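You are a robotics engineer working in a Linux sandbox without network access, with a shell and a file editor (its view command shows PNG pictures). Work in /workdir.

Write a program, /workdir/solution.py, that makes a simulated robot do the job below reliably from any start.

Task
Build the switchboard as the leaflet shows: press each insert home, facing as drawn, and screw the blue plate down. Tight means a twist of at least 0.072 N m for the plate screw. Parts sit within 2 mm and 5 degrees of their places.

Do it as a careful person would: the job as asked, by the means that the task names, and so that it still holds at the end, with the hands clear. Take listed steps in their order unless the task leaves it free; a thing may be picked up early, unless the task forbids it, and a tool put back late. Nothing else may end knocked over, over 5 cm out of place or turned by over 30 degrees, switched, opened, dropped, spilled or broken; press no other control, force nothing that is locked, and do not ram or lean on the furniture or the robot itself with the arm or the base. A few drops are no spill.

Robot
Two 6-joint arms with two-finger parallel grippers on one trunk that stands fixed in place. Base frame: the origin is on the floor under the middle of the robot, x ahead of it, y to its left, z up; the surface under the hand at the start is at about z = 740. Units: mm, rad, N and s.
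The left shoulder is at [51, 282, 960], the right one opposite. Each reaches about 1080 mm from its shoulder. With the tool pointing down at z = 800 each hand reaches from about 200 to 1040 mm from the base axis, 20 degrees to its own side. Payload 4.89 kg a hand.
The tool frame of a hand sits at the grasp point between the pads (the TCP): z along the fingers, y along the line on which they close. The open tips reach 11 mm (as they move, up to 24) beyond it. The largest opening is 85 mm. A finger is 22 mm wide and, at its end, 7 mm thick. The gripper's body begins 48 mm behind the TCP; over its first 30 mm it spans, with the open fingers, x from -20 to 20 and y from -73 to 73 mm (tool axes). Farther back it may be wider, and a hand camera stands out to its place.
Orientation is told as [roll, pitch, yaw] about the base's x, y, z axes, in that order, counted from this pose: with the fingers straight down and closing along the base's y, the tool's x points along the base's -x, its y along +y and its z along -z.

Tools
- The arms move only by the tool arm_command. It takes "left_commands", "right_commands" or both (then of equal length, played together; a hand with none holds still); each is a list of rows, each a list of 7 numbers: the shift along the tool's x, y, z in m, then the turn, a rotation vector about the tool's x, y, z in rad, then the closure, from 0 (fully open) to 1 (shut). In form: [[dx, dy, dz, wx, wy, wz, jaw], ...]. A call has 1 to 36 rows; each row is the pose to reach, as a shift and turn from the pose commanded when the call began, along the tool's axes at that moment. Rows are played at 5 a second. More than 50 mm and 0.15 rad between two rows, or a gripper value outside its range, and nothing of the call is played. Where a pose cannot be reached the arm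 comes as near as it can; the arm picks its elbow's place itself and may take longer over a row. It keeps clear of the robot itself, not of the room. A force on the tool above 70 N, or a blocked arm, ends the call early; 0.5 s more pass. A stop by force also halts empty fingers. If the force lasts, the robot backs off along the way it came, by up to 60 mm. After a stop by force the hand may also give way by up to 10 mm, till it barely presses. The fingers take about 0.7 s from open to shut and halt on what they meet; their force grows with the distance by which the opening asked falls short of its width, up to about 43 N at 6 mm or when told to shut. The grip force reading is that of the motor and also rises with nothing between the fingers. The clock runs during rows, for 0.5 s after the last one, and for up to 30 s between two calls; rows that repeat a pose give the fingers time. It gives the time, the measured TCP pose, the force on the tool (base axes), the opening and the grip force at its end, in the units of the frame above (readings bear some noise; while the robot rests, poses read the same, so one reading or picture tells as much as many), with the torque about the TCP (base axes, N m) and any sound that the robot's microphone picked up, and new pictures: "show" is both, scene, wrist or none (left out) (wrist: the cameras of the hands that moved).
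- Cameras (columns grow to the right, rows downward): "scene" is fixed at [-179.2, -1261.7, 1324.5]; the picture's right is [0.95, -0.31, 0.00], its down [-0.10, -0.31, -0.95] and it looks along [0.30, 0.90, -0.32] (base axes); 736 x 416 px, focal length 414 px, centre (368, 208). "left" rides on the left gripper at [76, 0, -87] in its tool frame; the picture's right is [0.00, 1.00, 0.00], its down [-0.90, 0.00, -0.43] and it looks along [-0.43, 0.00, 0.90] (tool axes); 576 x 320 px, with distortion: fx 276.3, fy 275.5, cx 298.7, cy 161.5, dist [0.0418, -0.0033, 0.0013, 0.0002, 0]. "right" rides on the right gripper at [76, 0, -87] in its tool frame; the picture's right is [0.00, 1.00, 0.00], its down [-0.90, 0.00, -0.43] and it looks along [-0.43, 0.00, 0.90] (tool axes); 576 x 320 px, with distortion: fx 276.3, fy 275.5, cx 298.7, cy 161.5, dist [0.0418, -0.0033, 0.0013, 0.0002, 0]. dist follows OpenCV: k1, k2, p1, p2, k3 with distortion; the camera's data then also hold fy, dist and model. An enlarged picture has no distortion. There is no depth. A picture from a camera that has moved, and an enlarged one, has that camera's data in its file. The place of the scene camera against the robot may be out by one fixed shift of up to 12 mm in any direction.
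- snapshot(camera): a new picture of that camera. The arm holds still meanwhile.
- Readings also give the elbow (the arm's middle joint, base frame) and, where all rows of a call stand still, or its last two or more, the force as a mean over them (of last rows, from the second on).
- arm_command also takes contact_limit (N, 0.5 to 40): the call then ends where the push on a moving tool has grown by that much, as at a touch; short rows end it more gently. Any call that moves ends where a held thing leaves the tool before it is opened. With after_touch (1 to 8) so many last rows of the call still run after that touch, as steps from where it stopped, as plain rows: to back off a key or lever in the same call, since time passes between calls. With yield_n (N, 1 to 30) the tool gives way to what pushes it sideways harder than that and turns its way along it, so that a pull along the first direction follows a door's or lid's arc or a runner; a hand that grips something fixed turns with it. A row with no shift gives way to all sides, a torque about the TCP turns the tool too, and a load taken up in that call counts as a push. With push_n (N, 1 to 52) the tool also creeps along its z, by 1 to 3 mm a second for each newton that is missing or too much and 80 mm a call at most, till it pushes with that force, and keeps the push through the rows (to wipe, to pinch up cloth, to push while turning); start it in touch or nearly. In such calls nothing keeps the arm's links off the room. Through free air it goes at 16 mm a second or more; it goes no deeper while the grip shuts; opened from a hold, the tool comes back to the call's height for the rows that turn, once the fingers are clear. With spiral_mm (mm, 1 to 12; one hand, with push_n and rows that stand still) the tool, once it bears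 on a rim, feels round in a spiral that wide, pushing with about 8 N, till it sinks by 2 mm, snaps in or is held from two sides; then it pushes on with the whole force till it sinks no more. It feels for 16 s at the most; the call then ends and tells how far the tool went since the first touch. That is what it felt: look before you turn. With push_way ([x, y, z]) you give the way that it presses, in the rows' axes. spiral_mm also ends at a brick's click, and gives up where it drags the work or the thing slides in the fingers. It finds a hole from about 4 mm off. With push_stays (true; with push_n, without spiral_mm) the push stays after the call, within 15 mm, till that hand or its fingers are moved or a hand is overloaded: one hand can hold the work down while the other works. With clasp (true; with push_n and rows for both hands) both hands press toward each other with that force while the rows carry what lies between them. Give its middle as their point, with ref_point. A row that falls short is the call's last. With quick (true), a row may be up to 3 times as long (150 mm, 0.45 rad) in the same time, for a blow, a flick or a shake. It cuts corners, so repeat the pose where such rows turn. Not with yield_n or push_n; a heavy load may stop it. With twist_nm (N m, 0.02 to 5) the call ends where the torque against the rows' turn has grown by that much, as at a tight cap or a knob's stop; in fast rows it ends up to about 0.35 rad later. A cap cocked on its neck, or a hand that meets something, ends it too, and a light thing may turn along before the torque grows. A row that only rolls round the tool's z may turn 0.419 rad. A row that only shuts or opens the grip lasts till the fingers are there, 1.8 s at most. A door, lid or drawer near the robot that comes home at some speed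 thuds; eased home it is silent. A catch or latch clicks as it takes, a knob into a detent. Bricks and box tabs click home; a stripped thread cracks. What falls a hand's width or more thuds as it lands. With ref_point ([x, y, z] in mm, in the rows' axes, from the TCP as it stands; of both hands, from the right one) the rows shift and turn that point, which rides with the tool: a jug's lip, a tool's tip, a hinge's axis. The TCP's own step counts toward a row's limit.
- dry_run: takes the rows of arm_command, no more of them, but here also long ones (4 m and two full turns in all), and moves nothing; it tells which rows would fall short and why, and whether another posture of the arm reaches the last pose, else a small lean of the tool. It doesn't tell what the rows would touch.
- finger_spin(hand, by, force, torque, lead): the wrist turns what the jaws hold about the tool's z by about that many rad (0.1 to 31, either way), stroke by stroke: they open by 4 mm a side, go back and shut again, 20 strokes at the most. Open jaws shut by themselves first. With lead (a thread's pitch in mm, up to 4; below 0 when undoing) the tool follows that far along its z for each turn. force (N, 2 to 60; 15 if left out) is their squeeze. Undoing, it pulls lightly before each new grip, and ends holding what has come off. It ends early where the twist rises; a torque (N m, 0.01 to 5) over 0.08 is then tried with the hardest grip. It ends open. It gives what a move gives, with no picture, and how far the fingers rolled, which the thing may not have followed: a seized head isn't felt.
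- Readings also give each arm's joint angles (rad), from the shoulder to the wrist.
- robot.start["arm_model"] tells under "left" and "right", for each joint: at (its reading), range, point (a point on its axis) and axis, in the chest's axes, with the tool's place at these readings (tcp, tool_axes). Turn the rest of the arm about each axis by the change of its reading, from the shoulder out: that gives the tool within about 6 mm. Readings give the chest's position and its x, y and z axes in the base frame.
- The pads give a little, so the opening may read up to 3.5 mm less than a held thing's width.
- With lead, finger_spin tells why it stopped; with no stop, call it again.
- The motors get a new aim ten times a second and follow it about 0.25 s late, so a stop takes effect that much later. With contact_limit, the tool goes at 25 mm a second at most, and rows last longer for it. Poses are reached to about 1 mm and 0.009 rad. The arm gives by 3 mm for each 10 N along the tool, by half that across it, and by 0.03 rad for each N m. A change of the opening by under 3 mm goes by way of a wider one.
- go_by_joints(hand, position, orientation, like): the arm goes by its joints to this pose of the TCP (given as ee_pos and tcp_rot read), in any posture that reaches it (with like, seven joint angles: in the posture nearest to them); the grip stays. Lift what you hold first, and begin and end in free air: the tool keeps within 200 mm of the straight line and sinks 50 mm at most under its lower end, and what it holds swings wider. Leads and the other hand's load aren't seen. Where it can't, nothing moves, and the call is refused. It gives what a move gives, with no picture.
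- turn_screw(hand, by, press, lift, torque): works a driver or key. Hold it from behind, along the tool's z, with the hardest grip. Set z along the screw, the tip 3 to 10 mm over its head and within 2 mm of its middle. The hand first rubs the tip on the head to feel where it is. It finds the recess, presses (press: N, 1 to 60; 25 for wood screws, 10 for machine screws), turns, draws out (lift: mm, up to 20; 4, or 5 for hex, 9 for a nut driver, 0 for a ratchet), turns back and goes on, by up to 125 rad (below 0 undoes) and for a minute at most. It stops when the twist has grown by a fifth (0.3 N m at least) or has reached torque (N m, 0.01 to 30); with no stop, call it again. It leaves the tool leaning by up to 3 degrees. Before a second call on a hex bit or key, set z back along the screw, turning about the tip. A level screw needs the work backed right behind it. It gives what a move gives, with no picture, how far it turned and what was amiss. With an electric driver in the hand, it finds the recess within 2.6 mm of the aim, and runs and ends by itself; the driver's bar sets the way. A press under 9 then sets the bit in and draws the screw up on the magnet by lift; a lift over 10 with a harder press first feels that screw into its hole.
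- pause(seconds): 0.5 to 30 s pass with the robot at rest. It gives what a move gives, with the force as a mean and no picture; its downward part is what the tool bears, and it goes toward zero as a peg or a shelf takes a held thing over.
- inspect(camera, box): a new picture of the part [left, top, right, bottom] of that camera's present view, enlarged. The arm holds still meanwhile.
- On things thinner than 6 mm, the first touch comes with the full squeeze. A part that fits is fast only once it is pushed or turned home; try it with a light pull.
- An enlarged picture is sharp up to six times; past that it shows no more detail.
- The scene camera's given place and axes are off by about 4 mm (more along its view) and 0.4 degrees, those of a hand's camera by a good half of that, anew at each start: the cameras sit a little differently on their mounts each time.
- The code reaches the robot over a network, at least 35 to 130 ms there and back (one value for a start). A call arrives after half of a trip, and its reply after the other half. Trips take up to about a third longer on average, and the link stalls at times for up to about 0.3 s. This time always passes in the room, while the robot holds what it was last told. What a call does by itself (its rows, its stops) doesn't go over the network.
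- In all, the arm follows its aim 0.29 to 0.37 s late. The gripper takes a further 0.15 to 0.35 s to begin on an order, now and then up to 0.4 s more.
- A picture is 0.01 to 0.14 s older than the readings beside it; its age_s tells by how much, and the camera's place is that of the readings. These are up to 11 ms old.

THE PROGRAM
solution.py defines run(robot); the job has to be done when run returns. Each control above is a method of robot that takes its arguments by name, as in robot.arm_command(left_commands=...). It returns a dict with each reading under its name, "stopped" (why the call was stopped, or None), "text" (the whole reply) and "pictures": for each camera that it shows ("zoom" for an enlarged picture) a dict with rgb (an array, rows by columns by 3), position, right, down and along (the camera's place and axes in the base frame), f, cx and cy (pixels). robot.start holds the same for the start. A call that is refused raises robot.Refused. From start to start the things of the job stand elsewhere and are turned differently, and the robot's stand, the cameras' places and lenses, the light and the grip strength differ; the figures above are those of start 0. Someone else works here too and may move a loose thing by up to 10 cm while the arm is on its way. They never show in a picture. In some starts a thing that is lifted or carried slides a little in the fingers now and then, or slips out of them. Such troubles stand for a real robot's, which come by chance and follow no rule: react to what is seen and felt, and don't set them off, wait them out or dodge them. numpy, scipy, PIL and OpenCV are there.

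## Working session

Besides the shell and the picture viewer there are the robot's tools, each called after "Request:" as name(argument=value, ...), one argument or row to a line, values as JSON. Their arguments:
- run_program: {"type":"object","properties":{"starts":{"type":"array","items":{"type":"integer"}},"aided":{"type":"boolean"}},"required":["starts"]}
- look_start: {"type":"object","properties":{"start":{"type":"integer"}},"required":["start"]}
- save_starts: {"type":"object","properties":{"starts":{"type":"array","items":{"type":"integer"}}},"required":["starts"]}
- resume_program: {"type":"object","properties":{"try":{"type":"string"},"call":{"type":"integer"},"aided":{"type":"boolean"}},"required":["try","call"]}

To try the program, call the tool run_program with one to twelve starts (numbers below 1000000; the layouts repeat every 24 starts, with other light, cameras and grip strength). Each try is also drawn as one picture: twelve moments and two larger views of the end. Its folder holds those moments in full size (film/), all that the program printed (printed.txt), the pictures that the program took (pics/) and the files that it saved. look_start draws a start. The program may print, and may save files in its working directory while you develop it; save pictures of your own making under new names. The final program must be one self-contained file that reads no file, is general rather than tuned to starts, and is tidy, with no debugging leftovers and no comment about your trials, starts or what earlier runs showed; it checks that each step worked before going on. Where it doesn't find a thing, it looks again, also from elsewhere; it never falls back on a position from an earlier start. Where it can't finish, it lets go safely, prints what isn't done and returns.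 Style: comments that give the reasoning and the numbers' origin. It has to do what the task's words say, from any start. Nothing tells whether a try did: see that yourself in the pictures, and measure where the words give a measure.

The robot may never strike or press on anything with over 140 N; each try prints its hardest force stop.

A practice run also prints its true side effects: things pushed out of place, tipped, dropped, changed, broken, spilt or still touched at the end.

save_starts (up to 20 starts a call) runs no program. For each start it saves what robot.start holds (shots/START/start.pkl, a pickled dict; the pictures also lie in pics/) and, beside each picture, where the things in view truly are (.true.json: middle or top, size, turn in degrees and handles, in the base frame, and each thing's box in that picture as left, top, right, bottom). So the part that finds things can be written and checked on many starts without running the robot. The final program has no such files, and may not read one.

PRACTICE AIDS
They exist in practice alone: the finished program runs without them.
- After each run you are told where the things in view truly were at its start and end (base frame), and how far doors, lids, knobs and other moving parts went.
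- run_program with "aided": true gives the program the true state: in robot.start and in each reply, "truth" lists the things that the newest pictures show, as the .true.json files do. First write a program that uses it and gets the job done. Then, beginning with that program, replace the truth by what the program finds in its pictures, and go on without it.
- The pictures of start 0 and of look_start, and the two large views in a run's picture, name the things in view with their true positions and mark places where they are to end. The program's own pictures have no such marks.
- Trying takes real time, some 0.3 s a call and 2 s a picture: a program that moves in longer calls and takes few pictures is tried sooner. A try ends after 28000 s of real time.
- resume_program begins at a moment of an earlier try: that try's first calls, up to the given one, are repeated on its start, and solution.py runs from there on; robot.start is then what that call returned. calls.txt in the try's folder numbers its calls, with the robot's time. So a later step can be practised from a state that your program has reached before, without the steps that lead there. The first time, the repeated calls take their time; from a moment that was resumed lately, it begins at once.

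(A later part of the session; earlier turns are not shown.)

```bash
cd /workdir; cat src/40_arm.py src/42_place.py
```

```text
# -------------------------------------------------------------------------------------- arms

class Trouble(Exception):
    """A step did not work out; the text says what was seen or felt."""


def heading(angle):
    return np.array([math.cos(angle), math.sin(angle)])


def leaning(lean):
    """The turn that makes the fingers point that way off straight down; its length is the angle."""
    return turn(lean[1], -lean[0], 0)


def tool_pose(point, yaw, lean=(0.0, 0.0)):
    return shift(*point) @ leaning(lean) @ turn(z=yaw) @ DOWN


def lean_of(pose):
    level = pose[:2, 2]
    return level * math.atan2(norm(level), -pose[2, 2]) / max(norm(level), 1e-9)


@functools.lru_cache(None)
def hand_points(opening):
    """Points all over the hand, in the tool's frame; closer together toward the finger tips."""
    body = [[-20, -73, -78, 20, 73, -48], [-42, -45, -190, 42, 45, -78],
            [20, -45, -125, 102, 45, -72]]     # the task's figures; last, the camera
    points = []
    for box in [*finger_shape(opening).blocks[:, :6], *body]:
        low, high = np.reshape(box, (2, 3))
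        step = np.interp(tip_depth(opening) - high[2], [0, 70], [4, 22])
        counts = np.ceil((high - low) / step).astype(int)
        shares = np.array(list(np.ndindex(*counts + 1))) / counts
        points.append(low + (high - low) * shares[(shares % 1 == 0).any(1)])
    return np.vstack(points)


class Arm:
    """One arm with its gripper and camera."""

    STRIDE, SWING = 45.0, 0.14                  # of a row; the robot takes 50 mm and 0.15 rad
    NEAR = 205.0                                # nearer to the foot, the wrist would meet the robot
    JOINT = 50 * np.array([[*heading(k * math.pi / 4), -0.7] for k in range(8)] + [[0, 0, -1.1]])

    def __init__(self, robot, side):
        self.robot, self.side = robot, side
        model = robot.start["arm_model"][side]
        point, axis = np.array(model["point"]), np.array(model["axis"])
        self.foot = point[0] + robot.start["chest position"]
        # Lengths from the robot's own model: upper arm and forearm, the wrist's sideways
        # offset, its short link, and the way from its middle to the TCP.
        links = [point[3] - point[1], point[4] - point[3]]
        self.span = sum(norm(link - axis[1] * (link @ axis[1])) for link in links)
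        self.offset = (point[6] - point[0]) @ axis[1]
        self.link = abs((point[6] - point[4]) @ axis[5])
        self.hand = abs((model["tcp"] - point[5]) @ axis[6])
        self.roll_limit = model["range"][6][1]
        sign = np.sign(self.foot[1])            # parked, it is out of the other arm's way
        self.parked = tool_pose([400, 700 * sign, TABLE + 340], 0.6 * sign)

        self.bias = np.zeros(3)                 # added to its readings, see calibrate
        self.fix = np.eye(4)                    # from the camera's stated place to its true one
        self.asked = 85.0                       # the opening asked of the fingers
        self.load = self.held = None            # the thing held, and its pose in the tool's frame
        self.width = 0.0                        # its width between the pads
        self.read(robot.start)
        picture = robot.start["pictures"][side]
        self.lens = picture["f"], np.array([picture["cx"], picture["cy"]])
        self.frame = np.array(picture["rgb"].shape[1::-1])
        self.mount = inverse(self.pose) @ camera_pose(picture)

    def read(self, reply):
        self.pose = shift(*self.bias + reply[self.side + "_ee_pos"])
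        self.pose[:3, :3] = (Rotation.from_euler("xyz", reply[self.side + "_tcp_rot"]).as_matrix()
                             @ DOWN[:3, :3])
        self.opening = reply[self.side + "_gripper_width"]
        self.force = np.array(reply[self.side + "_ft_force"])
        self.stopped, self.text = reply["stopped"] or "", reply["text"]

    # ---- reach

    def bearing(self, point):
        return math.atan2(point[1] - self.foot[1], point[0] - self.foot[0])

    def posture(self, pose):
        """For a pose of the tool: the length that the arm has to spare, its bearing, the roll of
        its wrist, and the places of the wrist's three joints."""
        wrist = carry(pose, [0, 0, -self.hand])
        sideways = self.offset / max(norm((wrist - self.foot)[:2]), abs(self.offset))
        bearing = self.bearing(wrist) - math.asin(sideways)
        (x, y, z), (c, s) = pose[:3, 2], heading(bearing)
        link = np.array([-z * c, -z * s, x * c + y * s])
        link /= max(norm(link), 1e-9)
        bend = wrist - self.link * link
        end = bend - self.offset * np.array([-s, c, 0])
        roll = math.atan2(-link @ pose[:3, 1], -link @ pose[:3, 0])
        return self.span - norm(end - self.foot), bearing, roll, np.array([wrist, bend, end])

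    def reaches(self, pose, spare=6.0):
        """With under 6 mm to spare the elbow is within 0.25 rad of straight."""
        left, _, roll, joints = self.posture(pose)
        return (left > spare and abs(roll) < self.roll_limit - 0.06
                and norm((joints[1] - self.foot)[:2]) > self.NEAR)

    def drawn_in(self, pose):
        """The pose, moved toward the arm's foot or away from it as far as it is out of reach."""
        for _ in range(6):
            left, bearing, _, joints = self.posture(pose)
            cramped = self.NEAR - norm((joints[1] - self.foot)[:2])
            pose = shift(*(min(left - 2, 0) + max(cramped, 0)) * heading(bearing)) @ pose
        return pose

    def body(self, pose, opening):
        """Points on the hand and under the wrist's joints."""
        joints = self.posture(pose)[3][:, None] + self.JOINT
        return np.vstack([carry(pose, hand_points(round(opening))), *joints])

    def angles(self, pose):
        """Yaw and lean of a pose; the yaw is counted the way that the wrist can go."""
        lean = lean_of(pose)
        yaw = yaw_of(leaning(-lean) @ pose)
        _, bearing, roll, _ = self.posture(pose)
        return bearing + roll + wrap(yaw - bearing - roll), lean

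    # ---- moves

    def play(self, poses, openings=None, **options):
        """Plays poses as rows.  They count from where the tool is, so misses do not add up."""
        back, rows = inverse(self.pose), []
        for pose, self.asked in zip(poses, openings or [self.asked] * len(poses)):
            step = back @ pose
            rows.append([*map(float, step[:3, 3] / 1000), *map(float, rotation_of(step)),
                         float(np.clip(1 - self.asked / 85, 0, 1))])
        try:
            self.read(self.robot.arm_command(**{self.side + "_commands": rows}, **options))
        except self.robot.Refused as refusal:
            raise Trouble(f"a move was refused ({refusal})") from refusal
        if self.load:
            self.load.pose = self.pose @ self.held
            if "left the tool" in self.stopped or self.opening < self.width / 2:
                self.load = None
                raise Trouble("it left the fingers")

    def path(self, start, goal, stride=STRIDE):
        (yaw0, lean0), (yaw1, lean1) = self.angles(start), self.angles(goal)
        count = max(1, math.ceil(max(gap(start, goal)[0] / stride,
                                     (abs(yaw1 - yaw0) + norm(lean1 - lean0)) / self.SWING)))
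        return [tool_pose(start[:3, 3] + k * (goal - start)[:3, 3], yaw0 + k * (yaw1 - yaw0),
                          lean0 + k * (lean1 - lean0)) for k in np.arange(1, count + 1) / count]

    def move(self, *goals, stride=STRIDE, rest=1, **options):
        """Goes through the goals in straight lines, then rests for some rows."""
        poses = [pose for a, b in zip((self.pose, *goals), goals)
                 for pose in self.path(a, b, stride)] + [goals[-1]] * rest
        while poses:
            poses[:1] = self.path(self.pose, poses[0], self.STRIDE + 4)
            # A call turns by less than half a turn, where a rotation vector would flip over.
            count = 1
            while count < min(36, len(poses)) and gap(self.pose, poses[count])[1] < 2.6:
                count += 1
            self.play(poses[:count], **options)
            if self.stopped or gap(self.pose, poses[count - 1])[0] > 15:
                raise Trouble(f"the {self.side} arm stopped short ({self.stopped})")
            del poses[:count]

    def creep(self, goal):
        """A slow move near things, which ends at a touch."""
        self.move(goal, stride=5.0, contact_limit=8.0)

    def rise(self, height):
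        self.move(self.drawn_in(shift(z=height) @ self.pose), stride=15.0)

    def servo(self, goal, within, swing, tries=6):
        """A move misses by up to 1 mm, at the TCP or at the foot of the load.  Short ones take
        that out; they overshoot, hence 0.7."""
        foot = self.held[:3, 3] if self.load else np.zeros(3)
        for _ in range(tries):
            way, spin = carry(goal - self.pose, foot), rotation_of(goal @ inverse(self.pose))
            if norm(way[:2]) < within and abs(way[2]) < 0.7 and abs(spin[2]) < swing:
                break
            change = np.append(0.7 * way, np.clip(spin * [0.3, 0.3, 0.7], -0.08, 0.08))
            self.play([nudged(self.pose, change, np.eye(3), carry(self.pose, foot))] * 2)

    def press(self, force, poses, **options):
        """Creeps straight down till it bears with that force, and keeps it through the poses."""
        self.play(poses, push_n=force, push_way=list(map(float, -self.pose[2, :3])), **options)

    def push(self, force, rows, **options):
        self.press(force, [self.pose] * rows, **options)

    def ease(self):
        """Takes a push off.  The arm has given 0.3 mm for each newton."""
        self.play([shift(z=0.3 * max(self.force[2] - 1, 0)) @ self.pose] * 2)

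    def grip(self, opening):
        self.play([self.pose] * 3, [opening] * 3)

    def hold(self, pose):
        """Takes the load to be at that pose."""
        self.held, self.load.pose = inverse(self.pose) @ pose, pose

    def release(self, play):
        """Takes the push off, then opens by play."""
        self.ease()
        self.load = None
        self.grip(self.width + play)

    # ---- camera

    def aim(self, point, bearing, slant, distance):
        """The tool's pose that has the camera see point from that distance, along a line with
        that bearing and slant from straight down.  The point is 0.1 rad off the picture's
        middle, away from the fingers."""
        own_slant = math.acos(self.mount[2, 2])
        line = np.append(math.sin(slant) * heading(bearing), -math.cos(slant))
        pose = tool_pose(point - distance * line, bearing,
                         (slant + 0.1 - own_slant) * heading(bearing))
        return pose @ shift(*-self.mount[:3, 3])

    def look(self, points=None, margin=6.0):
        """An enlarged picture that holds the points, or the whole view; it has no distortion."""
        box = [0, 0, *self.frame]
        if points is not None:
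            local = carry(inverse(self.pose @ self.mount @ self.fix), points)
            pixels = self.lens[1] + self.lens[0] * local[:, :2] / np.maximum(local[:, 2:], 20)
            edge = margin * self.lens[0] / max(local[:, 2].mean(), 20)
            low = np.clip(pixels.min(0) - edge, 0, self.frame - 20)
            high = np.clip(pixels.max(0) + edge, low + 20, self.frame)
            box = [*low, *high]
        reply = self.robot.inspect(camera=self.side, box=[int(value) for value in box])
        in_hand = [(finger_shape(self.opening), np.eye(4))]
        if self.load and points is None:
            in_hand.append((self.load.shape, self.held))
        return self.place(View(reply["pictures"]["zoom"], in_hand))

    def place(self, view):
        stated = shift(*self.bias) @ view.stated
        return view.place(stated @ self.fix, stated @ inverse(self.mount))

    def calibrate(self, views, pose):
        """Finds the camera's true place on the hand from views of the base from all round.

        Gives the base's pose as this arm measures it.
        """
        # The task gives the mount's error as about 2.5 mm and 0.004 rad, more along the view.
        freedom = np.array([20, 20, 3, 0, 0, 0.2, 4, 4, 8, 0.005, 0.005, 0.005, 0.3])
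        change = np.zeros(len(freedom))
        guesses = [sweep([view], BASE, pose, 12, 0.05) for view in views]

        def unpack(change):
            change = change * freedom
            self.fix = shift(*change[6:9]) @ turn(*change[9:12])
            for view in views:
                self.place(view)
            return nudged(pose, change, np.eye(3), pose[:3, 3])

        def misses(change):
            moved, blur = unpack(change), change[12] * freedom[12]
            return np.concatenate([edge.weight * (edge.misses(moved) - blur) for edge in edges]
                                  + [0.5 * change])

        for reach in 4.0, 2.0, 1.0:
            edges = [Edges(view, BASE, guess).match(reach) for view, guess in zip(views, guesses)]
            change = least_squares(misses, change, loss="soft_l1", f_scale=0.3, max_nfev=25).x
            guesses = [unpack(change)] * len(views)
        return guesses[0]

    def agree(self, measured, agreed):
        """Shifts the readings, so that both arms tell the same place for one point."""
        self.bias = self.bias + agreed - measured
        self.pose = shift(*agreed - measured) @ self.pose


# ------------------------------------------------------------------- looking and getting about

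class Thing:
    """A loose thing.  While its place is not known, pose tells where to look first."""

    def __init__(self, shape, pose, known=True):
        self.shape, self.pose, self.known = shape, pose, known


class Workplace:
    """What is known of the bench, and how the arms get about and look there."""

    SURE, LIKELY, FAINT = 0.65, 0.45, 0.3       # grades; wrong shapes seldom get over 0.4
    HEADROOM = 10.0                             # kept between a travelling hand and all else

    def __init__(self, robot):
        self.arms = Arm(robot, "right"), Arm(robot, "left")
        self.busy = self.arms[0]                # one arm works at a time, the other is parked
        self.bench = Bench()
        self.chance = np.random.default_rng(0)
        self.base = None                        # the base's pose
        self.fitted = []                        # shapes with their seats in the base's frame
        self.loose = []

    def board(self):
        if self.base is None:
            return []
        return [(BASE, self.base)] + [(shape, self.base @ seat) for shape, seat in self.fitted]

    def scene(self, without=None):
        return self.board() + [(thing.shape, thing.pose) for thing in self.loose
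                               if thing.known and thing is not without]

    # ---- getting about

    def skyline(self):
        """The height to keep over, 12 mm wide of things; a stray insert may stand anywhere."""
        heights = np.maximum(self.bench.heights(self.scene()), self.bench.clutter)
        return self.bench.grown(np.maximum(heights, TABLE + REGULATOR.size[2]), 12) + self.HEADROOM

    def sunk(self, points, layer):
        """How far the points lie under a layer of heights, at the most."""
        return float((self.bench.under(layer, points) - points[:, 2]).max())

    def route(self, arm, goal):
        """Goes up, over what is in the way, and down.  Under the skyline it feels its way."""
        skyline, goal = self.skyline(), arm.drawn_in(goal)
        poses, lifts = [arm.pose, *arm.path(arm.pose, goal, 30.0)], []
        for pose in poses:
            points = arm.body(pose, max(arm.opening, arm.asked))
            if arm.load:
                points = np.vstack([points, carry(pose @ arm.held, arm.load.shape.points)])
            lifts.append(max(0.0, self.sunk(points, skyline)))
        levels = np.array([pose[2, 3] for pose in poses]) + lifts
        levels = np.minimum(np.maximum.accumulate(levels),
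                            np.maximum.accumulate(levels[::-1])[::-1])
        poses = [arm.drawn_in(shift(z=level - pose[2, 3]) @ pose)
                 for pose, level in zip(poses, levels)]
        # The arm lags and would cut the first corner, so it waits there for two rows.
        arm.move(*poses[:1] * (2 if lifts[0] else 0), *poses, stride=40.0, rest=2)
        if lifts[-1] > self.HEADROOM / 2:
            arm.creep(goal)
        elif lifts[-1]:
            arm.move(goal)

    def park(self, arm):
        if gap(arm.pose, arm.parked)[0] > 30:
            self.route(arm, arm.parked)

    def travel(self, arm, goal):
        self.park(self.arms[arm is self.arms[0]])
        self.busy = arm
        self.route(arm, goal)

    def nearest(self, point):
        """The arm to look at a point with: the one at work, unless it is a long way for it."""
        return min(self.arms, key=lambda arm: max(norm((point - arm.foot)[:2]), 900)
                   - 40 * (arm is self.busy))

    # ---- looking

    def views_of(self, arm, point, sights, box=None):
        """Pictures of a point.  A sight is the turn from the arm's bearing, slant and distance.

        A sight that is out of reach or too near to something is swung toward the arm.
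        """
        skyline, views, outward = self.skyline(), [], arm.bearing(point)
        if not arm.load:
            arm.asked = 85.0                    # wide open, the fingers leave the middle free
        for angle, slant, distance in sights:
            for swing in np.arange(0, 1, 0.08):
                pose = (shift(*point) @ leaning(swing * heading(outward)) @ shift(*-point)
                        @ arm.aim(point, outward + angle, slant, distance))
                if arm.reaches(pose, 10) and self.sunk(arm.body(pose, 85), skyline) <= 0:
                    self.travel(arm, pose)
                    views.append(arm.look(box, 20))
                    break
        return views

    def overview(self, arm, x, y, distance):
        point = np.array([x, y, TABLE])
        return self.views_of(arm, point, [(-arm.bearing(point), 0.2, distance)])

    def board_shape(self):
        """The base with all that is in it, as one shape."""
        board = Shape("board", BASE.size)
        for shape, seat in (BASE, np.eye(4)), *self.fitted:
            board.merge(shape, seat[:3, 3])
        return board

    def track_board(self, views, reach=6.0):
        """Each push shifts the board a little, so its pose is taken anew.  Tells if it shows."""
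        board, others = self.board_shape(), self.scene()[len(self.board()):]
        pose = sweep(views, board, self.base, reach, reach / 80, others)
        pose, grade = fit(views, board, pose, (3, 3, 0.7, 0, 0, 0.03), others=others)
        if grade > self.LIKELY:
            self.base = pose
        return grade > self.LIKELY

    def find_board(self, arm):
        """Looks for the board from high up, from one place after the other."""
        board = self.board_shape()
        for y, x in itertools.product((-100, -400, 200, -650, 450), (760, 1000, 520)):
            for view in self.overview(arm, x, y, 450):
                places = scan([Evidence(view, [])], board, shift(z=TABLE),
                              np.array([x - 250, y - 350]), np.array([x + 300, y + 350]), 8)
                found = [recognise([view], board, pose, [], 12) for pose, _ in places]
                pose, grade = max(found, key=lambda result: result[1], default=(None, 0))
                if grade > self.SURE:
                    self.base = pose
                    return
        raise Trouble("the wooden base was not found")

    def measure(self, thing):
        """Looks at a thing from close by; from all round unless it stands upright."""
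        shape, pose = thing.shape, thing.pose
        upright = is_level(shape, pose) and tilt_of(pose) < 0.1
        sights = [(angle, 0.35 if upright else 0.5, max(190, 1.1 * shape.size.max()))
                  for angle in ((-0.8, 0.8) if upright else (-2.3, -0.8, 0.8, 2.3))]
        point = middle(shape, pose)
        views = self.views_of(self.nearest(point), point, sights, corners(shape, pose))
        if not views:
            return 0.0
        thing.pose, grade = recognise(views, shape, pose, self.scene(thing), 7)
        return grade * self.is_vacant(thing)

    def is_vacant(self, thing):
        """Whether the thing, less a skin of 3 mm, is clear of the bench and of known things."""
        core = []
        for low, high in thing.shape.boxes():
            if high[2] - low[2] > 1:
                skin = np.minimum(3 + 0.15 * (high - low) * is_round(thing.shape), (high - low) / 2)
                core += itertools.product(*np.linspace(low + skin, high - skin, 3).T)
        core = carry(thing.pose, core)
        for shape, pose in self.scene(thing):
            points, boxes = carry(inverse(pose), core)[:, None], shape.boxes()
            if ((points > boxes[:, 0]) & (points < boxes[:, 1])).all(2).any():
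                return False
        return core[:, 2].min() > TABLE - 1.5

    def guesses(self, views, shape, point):
        """Poses near a point where the views may show a shape, lying anyhow; the best first."""
        scene, low, high = self.scene(), point[:2] - 150, point[:2] + 150
        evidence = [Evidence(view, scene) for view in views]
        ways, allowed = resting(shape), self.bench.open | (shape is DRIVER)
        poses = [pose for way in ways
                 for pose, _ in scan(evidence, shape, shift(z=TABLE) @ way, low, high,
                                     8 // len(ways), lambda spots: self.bench.under(allowed, spots))]
        # It may also lean on other things or lie on the board, where something odd shows.
        spots = grid_of(low, high, 3.0, TABLE)
        spots[..., 2] = self.bench.under(self.bench.grown(self.bench.heights(scene), 4), spots)
        odd, free = np.array([item.read(item.odd, spots + UP * shape.size.min() / 2)
                              for item in evidence]).transpose(1, 0, 2, 3)
        spots = spots[((odd * free).sum(0) > 0.5 * free.sum(0) + 0.1)
                      & (self.bench.under(self.bench.bare, spots) > 0)]
        if len(spots):
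            poses += breed(evidence, shape, spots, self.chance)
        found = [recognise(views, shape, pose, scene, 4) for pose in poses]
        found = [(pose, grade) for pose, grade in found
                 if grade > self.FAINT and self.is_vacant(Thing(shape, pose))]
        if not found:
            return []
        gain = gains(evidence, shape, np.array([pose for pose, _ in found]))
        # Edges and colours count alike; a level pose is likelier than a tilted one.
        worth = [grade + 0.7 * share + 0.1 * is_level(shape, pose)
                 for (pose, grade), share in zip(found, gain / abs(gain).max())]
        return [found[k][0] for k in np.argsort(worth)[::-1] if gain[k] > 0]

    def seek(self, thing):
        """Looks for a thing where it was last, then farther and farther round."""
        shape, last = thing.shape, middle(thing.shape, thing.pose) * [1, 1, 0] + TABLE * UP
        points = grid_of(last[:2] - 880, last[:2] + 880, 220, TABLE).reshape(-1, 3)
        near_bare = self.bench.grown(self.bench.bare * (self.bench.clutter <= TABLE), 80)
        points = [point for point in points if self.bench.under(near_bare, point)]
        for point in [last] + sorted(points, key=lambda point: norm(point - last))[:30]:
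            first = self.chance.uniform(-0.5, 0.5)
            views = self.views_of(self.nearest(point), point + 15 * UP,
                                  [(first + angle, 0.35, 290) for angle in (-1.9, 0, 1.9)])
            if not views:
                continue
            self.track_board(views)
            best, tried = (self.LIKELY, None), []
            for pose in self.guesses(views, shape, point):
                if len(tried) < 3 and best[0] < self.SURE and all(
                        gap(pose, other)[0] > 4 for other in tried):
                    tried.append(pose)
                    guess = Thing(shape, pose)
                    best = max(best, (self.measure(guess), guess.pose), key=lambda pair: pair[0])
            if best[1] is not None:
                thing.pose, thing.known = best[1], True
                return
        raise Trouble("it was not found on the bench")

    # ---- the first look round

    def calibrate(self, arm):
        """Five views of the base tell where the camera sits, and where this arm has the base."""
        sights = (0, 0.1, 240), (0, 0.55, 200), (1.5, 0.3, 270), (2.6, 0.15, 230), (-1.5, 0.3, 270)
        for _ in range(3):
            views = self.views_of(arm, carry(self.base, [0, 0, RIM]), sights,
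                                  corners(BASE, self.base))
            if len(views) > 2:
                pose, grade = recognise(views, BASE, arm.calibrate(views, self.base), [], 1)
                if grade > self.SURE:
                    if arm is self.arms[0]:
                        self.base = on_table(*pose[:2, 3], yaw_of(pose))
                    arm.agree(pose[:3, 3], self.base[:3, 3])
                    return
            arm.fix = np.eye(4)
            self.find_board(arm)
        raise Trouble(f"the {arm.side} camera got no good views of the base")

    def survey(self):
        """Finds the board, maps the bench round it, and finds the loose things."""
        self.find_board(self.arms[0])
        views = []
        # A view from 400 mm holds 300 by 500 mm sharply enough; ten of them overlap well.
        for arm, rows in zip(self.arms, ((-20, -270, -520), (230, 480))):
            self.calibrate(arm)
            for x, y in [(-110, y) for y in rows] + [(170, y) for y in rows[::-1]]:
                views += self.overview(arm, *self.base[:2, 3] + (x, y), 400)
        wanted = collections.Counter([PLATE, DRIVER] + [shape for shape, _ in INSERTS] + [SCREW] * 4)
        low, high = self.base[:2, 3] - (300, 620), self.base[:2, 3] + (400, 620)
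        for kinds in [shape for shape in wanted if shape is not SCREW], [SCREW]:
            evidence = [Evidence(view, self.scene()) for view in views]
            allowed = self.bench.open & (self.bench.grown(self.bench.heights(self.scene()), 10)
                                         <= TABLE)
            guesses = []
            for shape in kinds:
                for pose, likeness in scan(evidence, shape, shift(z=TABLE) @ resting(shape)[0],
                                           low, high, 2 * wanted[shape] + 4,
                                           lambda spots: self.bench.under(allowed, spots)):
                    pose, grade = recognise(views, shape, pose, self.scene(), 4)
                    guesses.append((grade + likeness, grade, Thing(shape, pose)))
            guesses.sort(key=lambda guess: -guess[0])
            # What is plain from afar is taken at once.  The rest, and screws and screwdriver, whose
            # tips are a few pixels wide from there, get a close look once the map tells the way.
            for close in False, True:
                for _, grade, thing in guesses:
                    if wanted[thing.shape] and self.is_vacant(thing) and thing not in self.loose:
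                        if (self.measure(thing) > self.LIKELY if close and grade > self.FAINT
                                else grade > self.SURE and not is_round(thing.shape)):
                            self.loose.append(thing)
                            wanted[thing.shape] -= 1
                self.learn(views)
        self.loose += [Thing(shape, self.base, False) for shape in wanted.elements()]

    def learn(self, views):
        scene = self.scene()
        self.bench.learn([Evidence(view, scene) for view in views], scene)
```

```bash
cd /workdir; cat src/45_plan.py
```

```text
# ------------------------------------------------------------------------------------- grasps

Grasp = collections.namedtuple("Grasp", "tool width toll")     # tool: in the thing's own frame
Plan = collections.namedtuple("Plan", "cost arm grasp seat thing pose skew spot",
                              defaults=[None] * 7)

PAD = 11.0                                      # half a finger's width
SLANT = 0.72                                    # between the fingers and the screwdriver
COLLAR = 112.0                                  # from its tip to where they hold it
PLAY = 8.0                                      # the fingers come in this much wider than a thing
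# Width between the pads and height of the finger tips on a thing that is put in place.  The
# tips then stay 2.5 mm over the base's rim, the fuse base and the plate; on a screw they reach
# 2.5 mm under its head, from where it cannot be squeezed out.
GRIPS = collections.defaultdict(lambda: (WIDE, RIM - FLOOR + 2.5), {
    BRIDGE: (31.8, CAP - FUSE_FLOOR + 3.5), PLATE: (RIB, SHEET + 2.5), SCREW: (9.0, SHANK - 2.5)})


def grasp_at(frame, lean, side, width, depth=0.0, aside=0.0, toll=0.0):
    """A grasp that closes along the frame's y and leans about it, the tips depth past its origin."""
    return Grasp(frame @ turn(y=lean) @ shift(x=aside) @ turn(z=side) @ DOWN
                 @ shift(z=depth - tip_depth(width)), width, toll)


@functools.lru_cache(None)
def final_grasps(shape):
    """Grasps that fit in the board.  Leaning gives 4 mm more reach for each degree."""
    if shape is DRIVER:
        # From behind it cannot be taken off the bench, nor would an upright hand reach the far
        # holes.  Held aslant at its collar, it has its tip in the camera's view; the pads'
        # corners stay 3 mm over the bench.
        return [grasp_at(shift(z=COLLAR), SLANT, math.pi, 26.0, 3.0)]
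    width, low = GRIPS[shape]
    grasps = []
    most = 5 if shape is SCREW else 3           # the far holes lie 30 mm beyond the far bays
    for lean, side in itertools.product(np.arange(-most, most + 1) / 10, (0, math.pi)):
        # A screw's flat head is taken near the lower corner of a leaning pad.
        aside = np.clip(-40 * lean, -8, 8) if shape is SCREW else 0.0
        frame = shift(x=aside, z=low + PAD * abs(math.sin(lean)))
        grasps.append(grasp_at(frame, lean, side, width))
    return grasps


@functools.lru_cache(None)
def other_grasps(shape):
    """Grasps from any side, to fetch a thing nearer or to stand it up."""
    if shape is PLATE:
        return []
    if shape is DRIVER:                         # from above, at its centre of gravity
        return [grasp_at(shift(z=150), lean, side, 33.0, 7.0)
                for lean in (1.2, 1.5, 1.8) for side in (0, math.pi)]
    if shape is SCREW:                          # a lying head, by the pad's corner at the bench
        return [grasp_at(shift(z=SHANK + 1.75), lean, side, 9.0, 2.5, math.copysign(9.5, lean))
                for lean in (-0.6, -0.45, 0.45, 0.6) for side in (0, math.pi)]
    grasps = []
    for across, lean in itertools.product((np.eye(4), turn(z=math.pi / 2), turn(x=math.pi / 2)),
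                                          np.arange(36) * math.pi / 18):
        # A knob or a rocker counts only where a pad would bear on it.
        size = shape.size if across[2, 1] > 0.5 else np.minimum(shape.size, [99, 99, CAP])
        length, width, height = size @ abs(across[:3, :3])
        skin = 0.5 / max(abs(math.sin(lean)) / length, abs(math.cos(lean)) / height)
        frame = shift(z=size[2] / 2) @ across
        grasps += [grasp_at(frame, lean, side, width, depth, toll=0.03 * (5 - depth))
                   for side in (0, math.pi) for depth in (5, 0, 8 - skin)]
    return grasps


def guises(shape, pose):
    """The poses that cannot be told from this one."""
    if shape is DRIVER:                         # its grasps come from its x, so that is to be up
        return [pose @ turn(z=math.atan2(pose[2, 1], pose[2, 0]))]
    count = 24 if shape is SCREW else shape.facings
    return [pose @ turn(z=2 * math.pi * k / count) for k in range(count)]


def askew(shape, pose, angle):
    """The pose turned about the upright through the thing's middle."""
    return nudged(pose, np.array([0, 0, 0, 0, 0, angle]), np.eye(3), middle(shape, pose))


def facings(shape, seat, grasp):
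    """The ways in which a thing that is held so may sit in its seat."""
    if shape is not SCREW:
        return guises(shape, seat)
    # The nearest insert's corner is 13.7 and 9.7 mm from a hole.  Upright fingers clear it when
    # they close across that line; leaning ones when they point outward.
    outward = math.atan2(math.copysign(9.7, seat[1, 3]), math.copysign(13.7, seat[0, 3]))
    seats = []
    for pose in guises(shape, shift(*seat[:3, 3]) @ turn(z=outward)):
        tool = pose @ grasp.tool
        lean = lean_of(tool)
        if (lean @ heading(outward) > 0 if norm(lean) > 0.01
                else abs(tool[:2, 1] @ heading(outward)) < 0.3):
            seats.append(pose)
    return seats


class Planner(Workplace):
    """Chooses arm and grasp.  Costs are such that setting a thing down on the way counts 2."""

    RELAY = 2.0
    SKEW = 20.0                                 # for each rad that the fingers come in askew
    UPRIGHTING = 7.0                            # a relay with the hand leaning far, both ways

    def __init__(self, robot):
        super().__init__(robot)
        self.mishaps = []                       # where the hand was when the step at hand failed

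    def hazards(self, thing=None):
        """Layers of heights, with the cost of each mm that the hand would sink into them."""
        layers = [(0.1, self.bench.clutter)]    # only guessed
        if thing:
            heights = self.bench.heights(self.scene(thing))
            layers += [(3.0, heights), (0.03, self.bench.grown(heights, 4))]
        return layers

    def strain(self, arm, tool, grasp, hazards):
        """The cost of having the hand at a pose."""
        lean = norm(lean_of(tool))
        if lean > 1.06 or abs(tool[2, 1]) > 0.6 or not (
                arm.reaches(tool) and arm.reaches(tool @ shift(z=-45), -math.inf)):
            return math.inf
        spare, _, roll, _ = arm.posture(shift(z=50) @ tool)
        points = arm.body(tool, grasp.width + PLAY)
        # One failure there may have been chance; two outweigh 0.4 rad of lean.
        doubt = sum(0.7 * max(0, 1 - angle / 0.4) for distance, angle in
                    (gap(tool, pose) for pose in self.mishaps) if distance < 100)
        return (2 * lean + 3 * abs(tool[2, 1]) + 0.1 * abs(roll) + 0.2 * max(0, 4 - spare) + doubt
                + sum(rate * max(0, self.sunk(points, layer)) for rate, layer in hazards))

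    def endings(self, shape, seats):
        """For each arm and final grasp, the cheapest seat."""
        hazards, plans = self.hazards(), []
        for arm, grasp in itertools.product(self.arms, final_grasps(shape)):
            options = [Plan(self.strain(arm, self.base @ pose @ grasp.tool, grasp, hazards),
                            arm, grasp, pose)
                       for seat in seats for pose in facings(shape, seat, grasp)]
            plans.append(min(options, key=lambda plan: plan.cost))
        plans.sort(key=lambda plan: plan.cost + 0.15 * (plan.arm is not self.busy))
        return plans

    def spots_for(self, thing, finisher):
        """Free places for a thing with their costs: near, roomy and in the finisher's reach."""
        radius = norm(corners(thing.shape, resting(thing.shape)[0]).max(0)[:2])
        spots, room = self.bench.free_spots(self.scene(thing), radius + 10)

        def distance(point):
            return np.linalg.norm((spots - point)[:, :2], axis=1)

        costs = (0.001 * (distance(thing.pose[:3, 3]) + distance(self.base[:3, 3]))
                 + 0.02 * np.maximum(distance(finisher.foot) - 870, 0)
                 + 0.02 * np.maximum(radius + 45 - room, 0))
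        return [(costs[k], spots[k]) for k in np.argsort(costs)]

    def resting_place(self, arm, shape, grasp, spots, hazards, ending=None):
        """The cheapest pose in which the hand can leave a thing on the bench, and its cost.

        Only the screwdriver has to lie a certain way for the grasp of its ending.
        """
        usual = resting(shape)[0]
        ways = [(self.UPRIGHTING * round(usual[2, 2] - way[2, 2]), way @ turn(z=half))
                for way in resting(shape) for half in (0, math.pi)[:1 + (abs(way[2, 2]) < 0.5)]]
        spots = [(cost, spot) for cost, spot in spots if norm((spot - arm.foot)[:2]) < 940][:8]
        best = math.inf, None
        for toll, way in ways:
            tool = way @ grasp.tool
            for (cost, spot), yaw in itertools.product(spots, np.arange(12) * math.pi / 6):
                if cost + toll + 2 * norm(lean_of(tool)) < best[0] and tool[2, 2] < -0.5:
                    place = shift(*spot) @ turn(z=yaw)
                    total = cost + toll + self.strain(arm, place @ tool, grasp, hazards)
                    if shape is DRIVER and ending:
                        total += self.strain(ending.arm, guises(shape, place @ way)[0]
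                                             @ ending.grasp.tool, ending.grasp, hazards)
                    best = min(best, (total, place @ way), key=lambda pair: pair[0])
        return best

    def plan(self, shape, endings):
        """The cheapest next move for a thing of that shape: to a seat, or to a better place.

        At the edge of their reach the fingers come in askew, and turn the thing as they close.
        """
        if not endings or endings[0].cost == math.inf:
            raise Trouble("no arm reaches its place")
        best = Plan(math.inf)
        things = {thing: self.hazards(thing) for thing in self.loose if thing.shape is shape}

        def picks(thing, arm, grasp, skew):
            toll = grasp.toll + 0.3 * (arm is not self.busy) + self.SKEW * skew
            return min((Plan(toll + self.strain(arm, askew(shape, pose, angle) @ grasp.tool, grasp,
                                                things[thing]),
                             arm, grasp, None, thing, pose, angle)
                        for pose in guises(shape, thing.pose) for angle in {skew, -skew}),
                       key=lambda plan: plan.cost)

        skews = 0.0, 0.15, 0.3, 0.45
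        for skew, thing, ending in itertools.product(skews, things, endings):
            if self.SKEW * skew + ending.cost < best.cost:
                plan = picks(thing, ending.arm, ending.grasp, skew)
                if plan.cost + ending.cost < best.cost:
                    best = plan._replace(cost=plan.cost + ending.cost, seat=ending.seat)
        rest = self.RELAY + endings[0].cost
        for skew, thing in itertools.product(skews, things):
            if self.SKEW * skew + rest >= best.cost:
                break
            spots = self.spots_for(thing, endings[0].arm)
            for plan in sorted((picks(thing, arm, grasp, skew) for arm in self.arms
                                for grasp in final_grasps(shape) + other_grasps(shape)),
                               key=lambda plan: plan.cost):
                if plan.cost + rest < best.cost:
                    cost, spot = self.resting_place(plan.arm, shape, plan.grasp, spots,
                                                    things[thing], endings[0])
                    if plan.cost + rest + cost < best.cost:
                        best = plan._replace(cost=plan.cost + rest + cost, spot=spot)
        if not best.arm:
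            raise Trouble("no arm can get at it")
        return best
```

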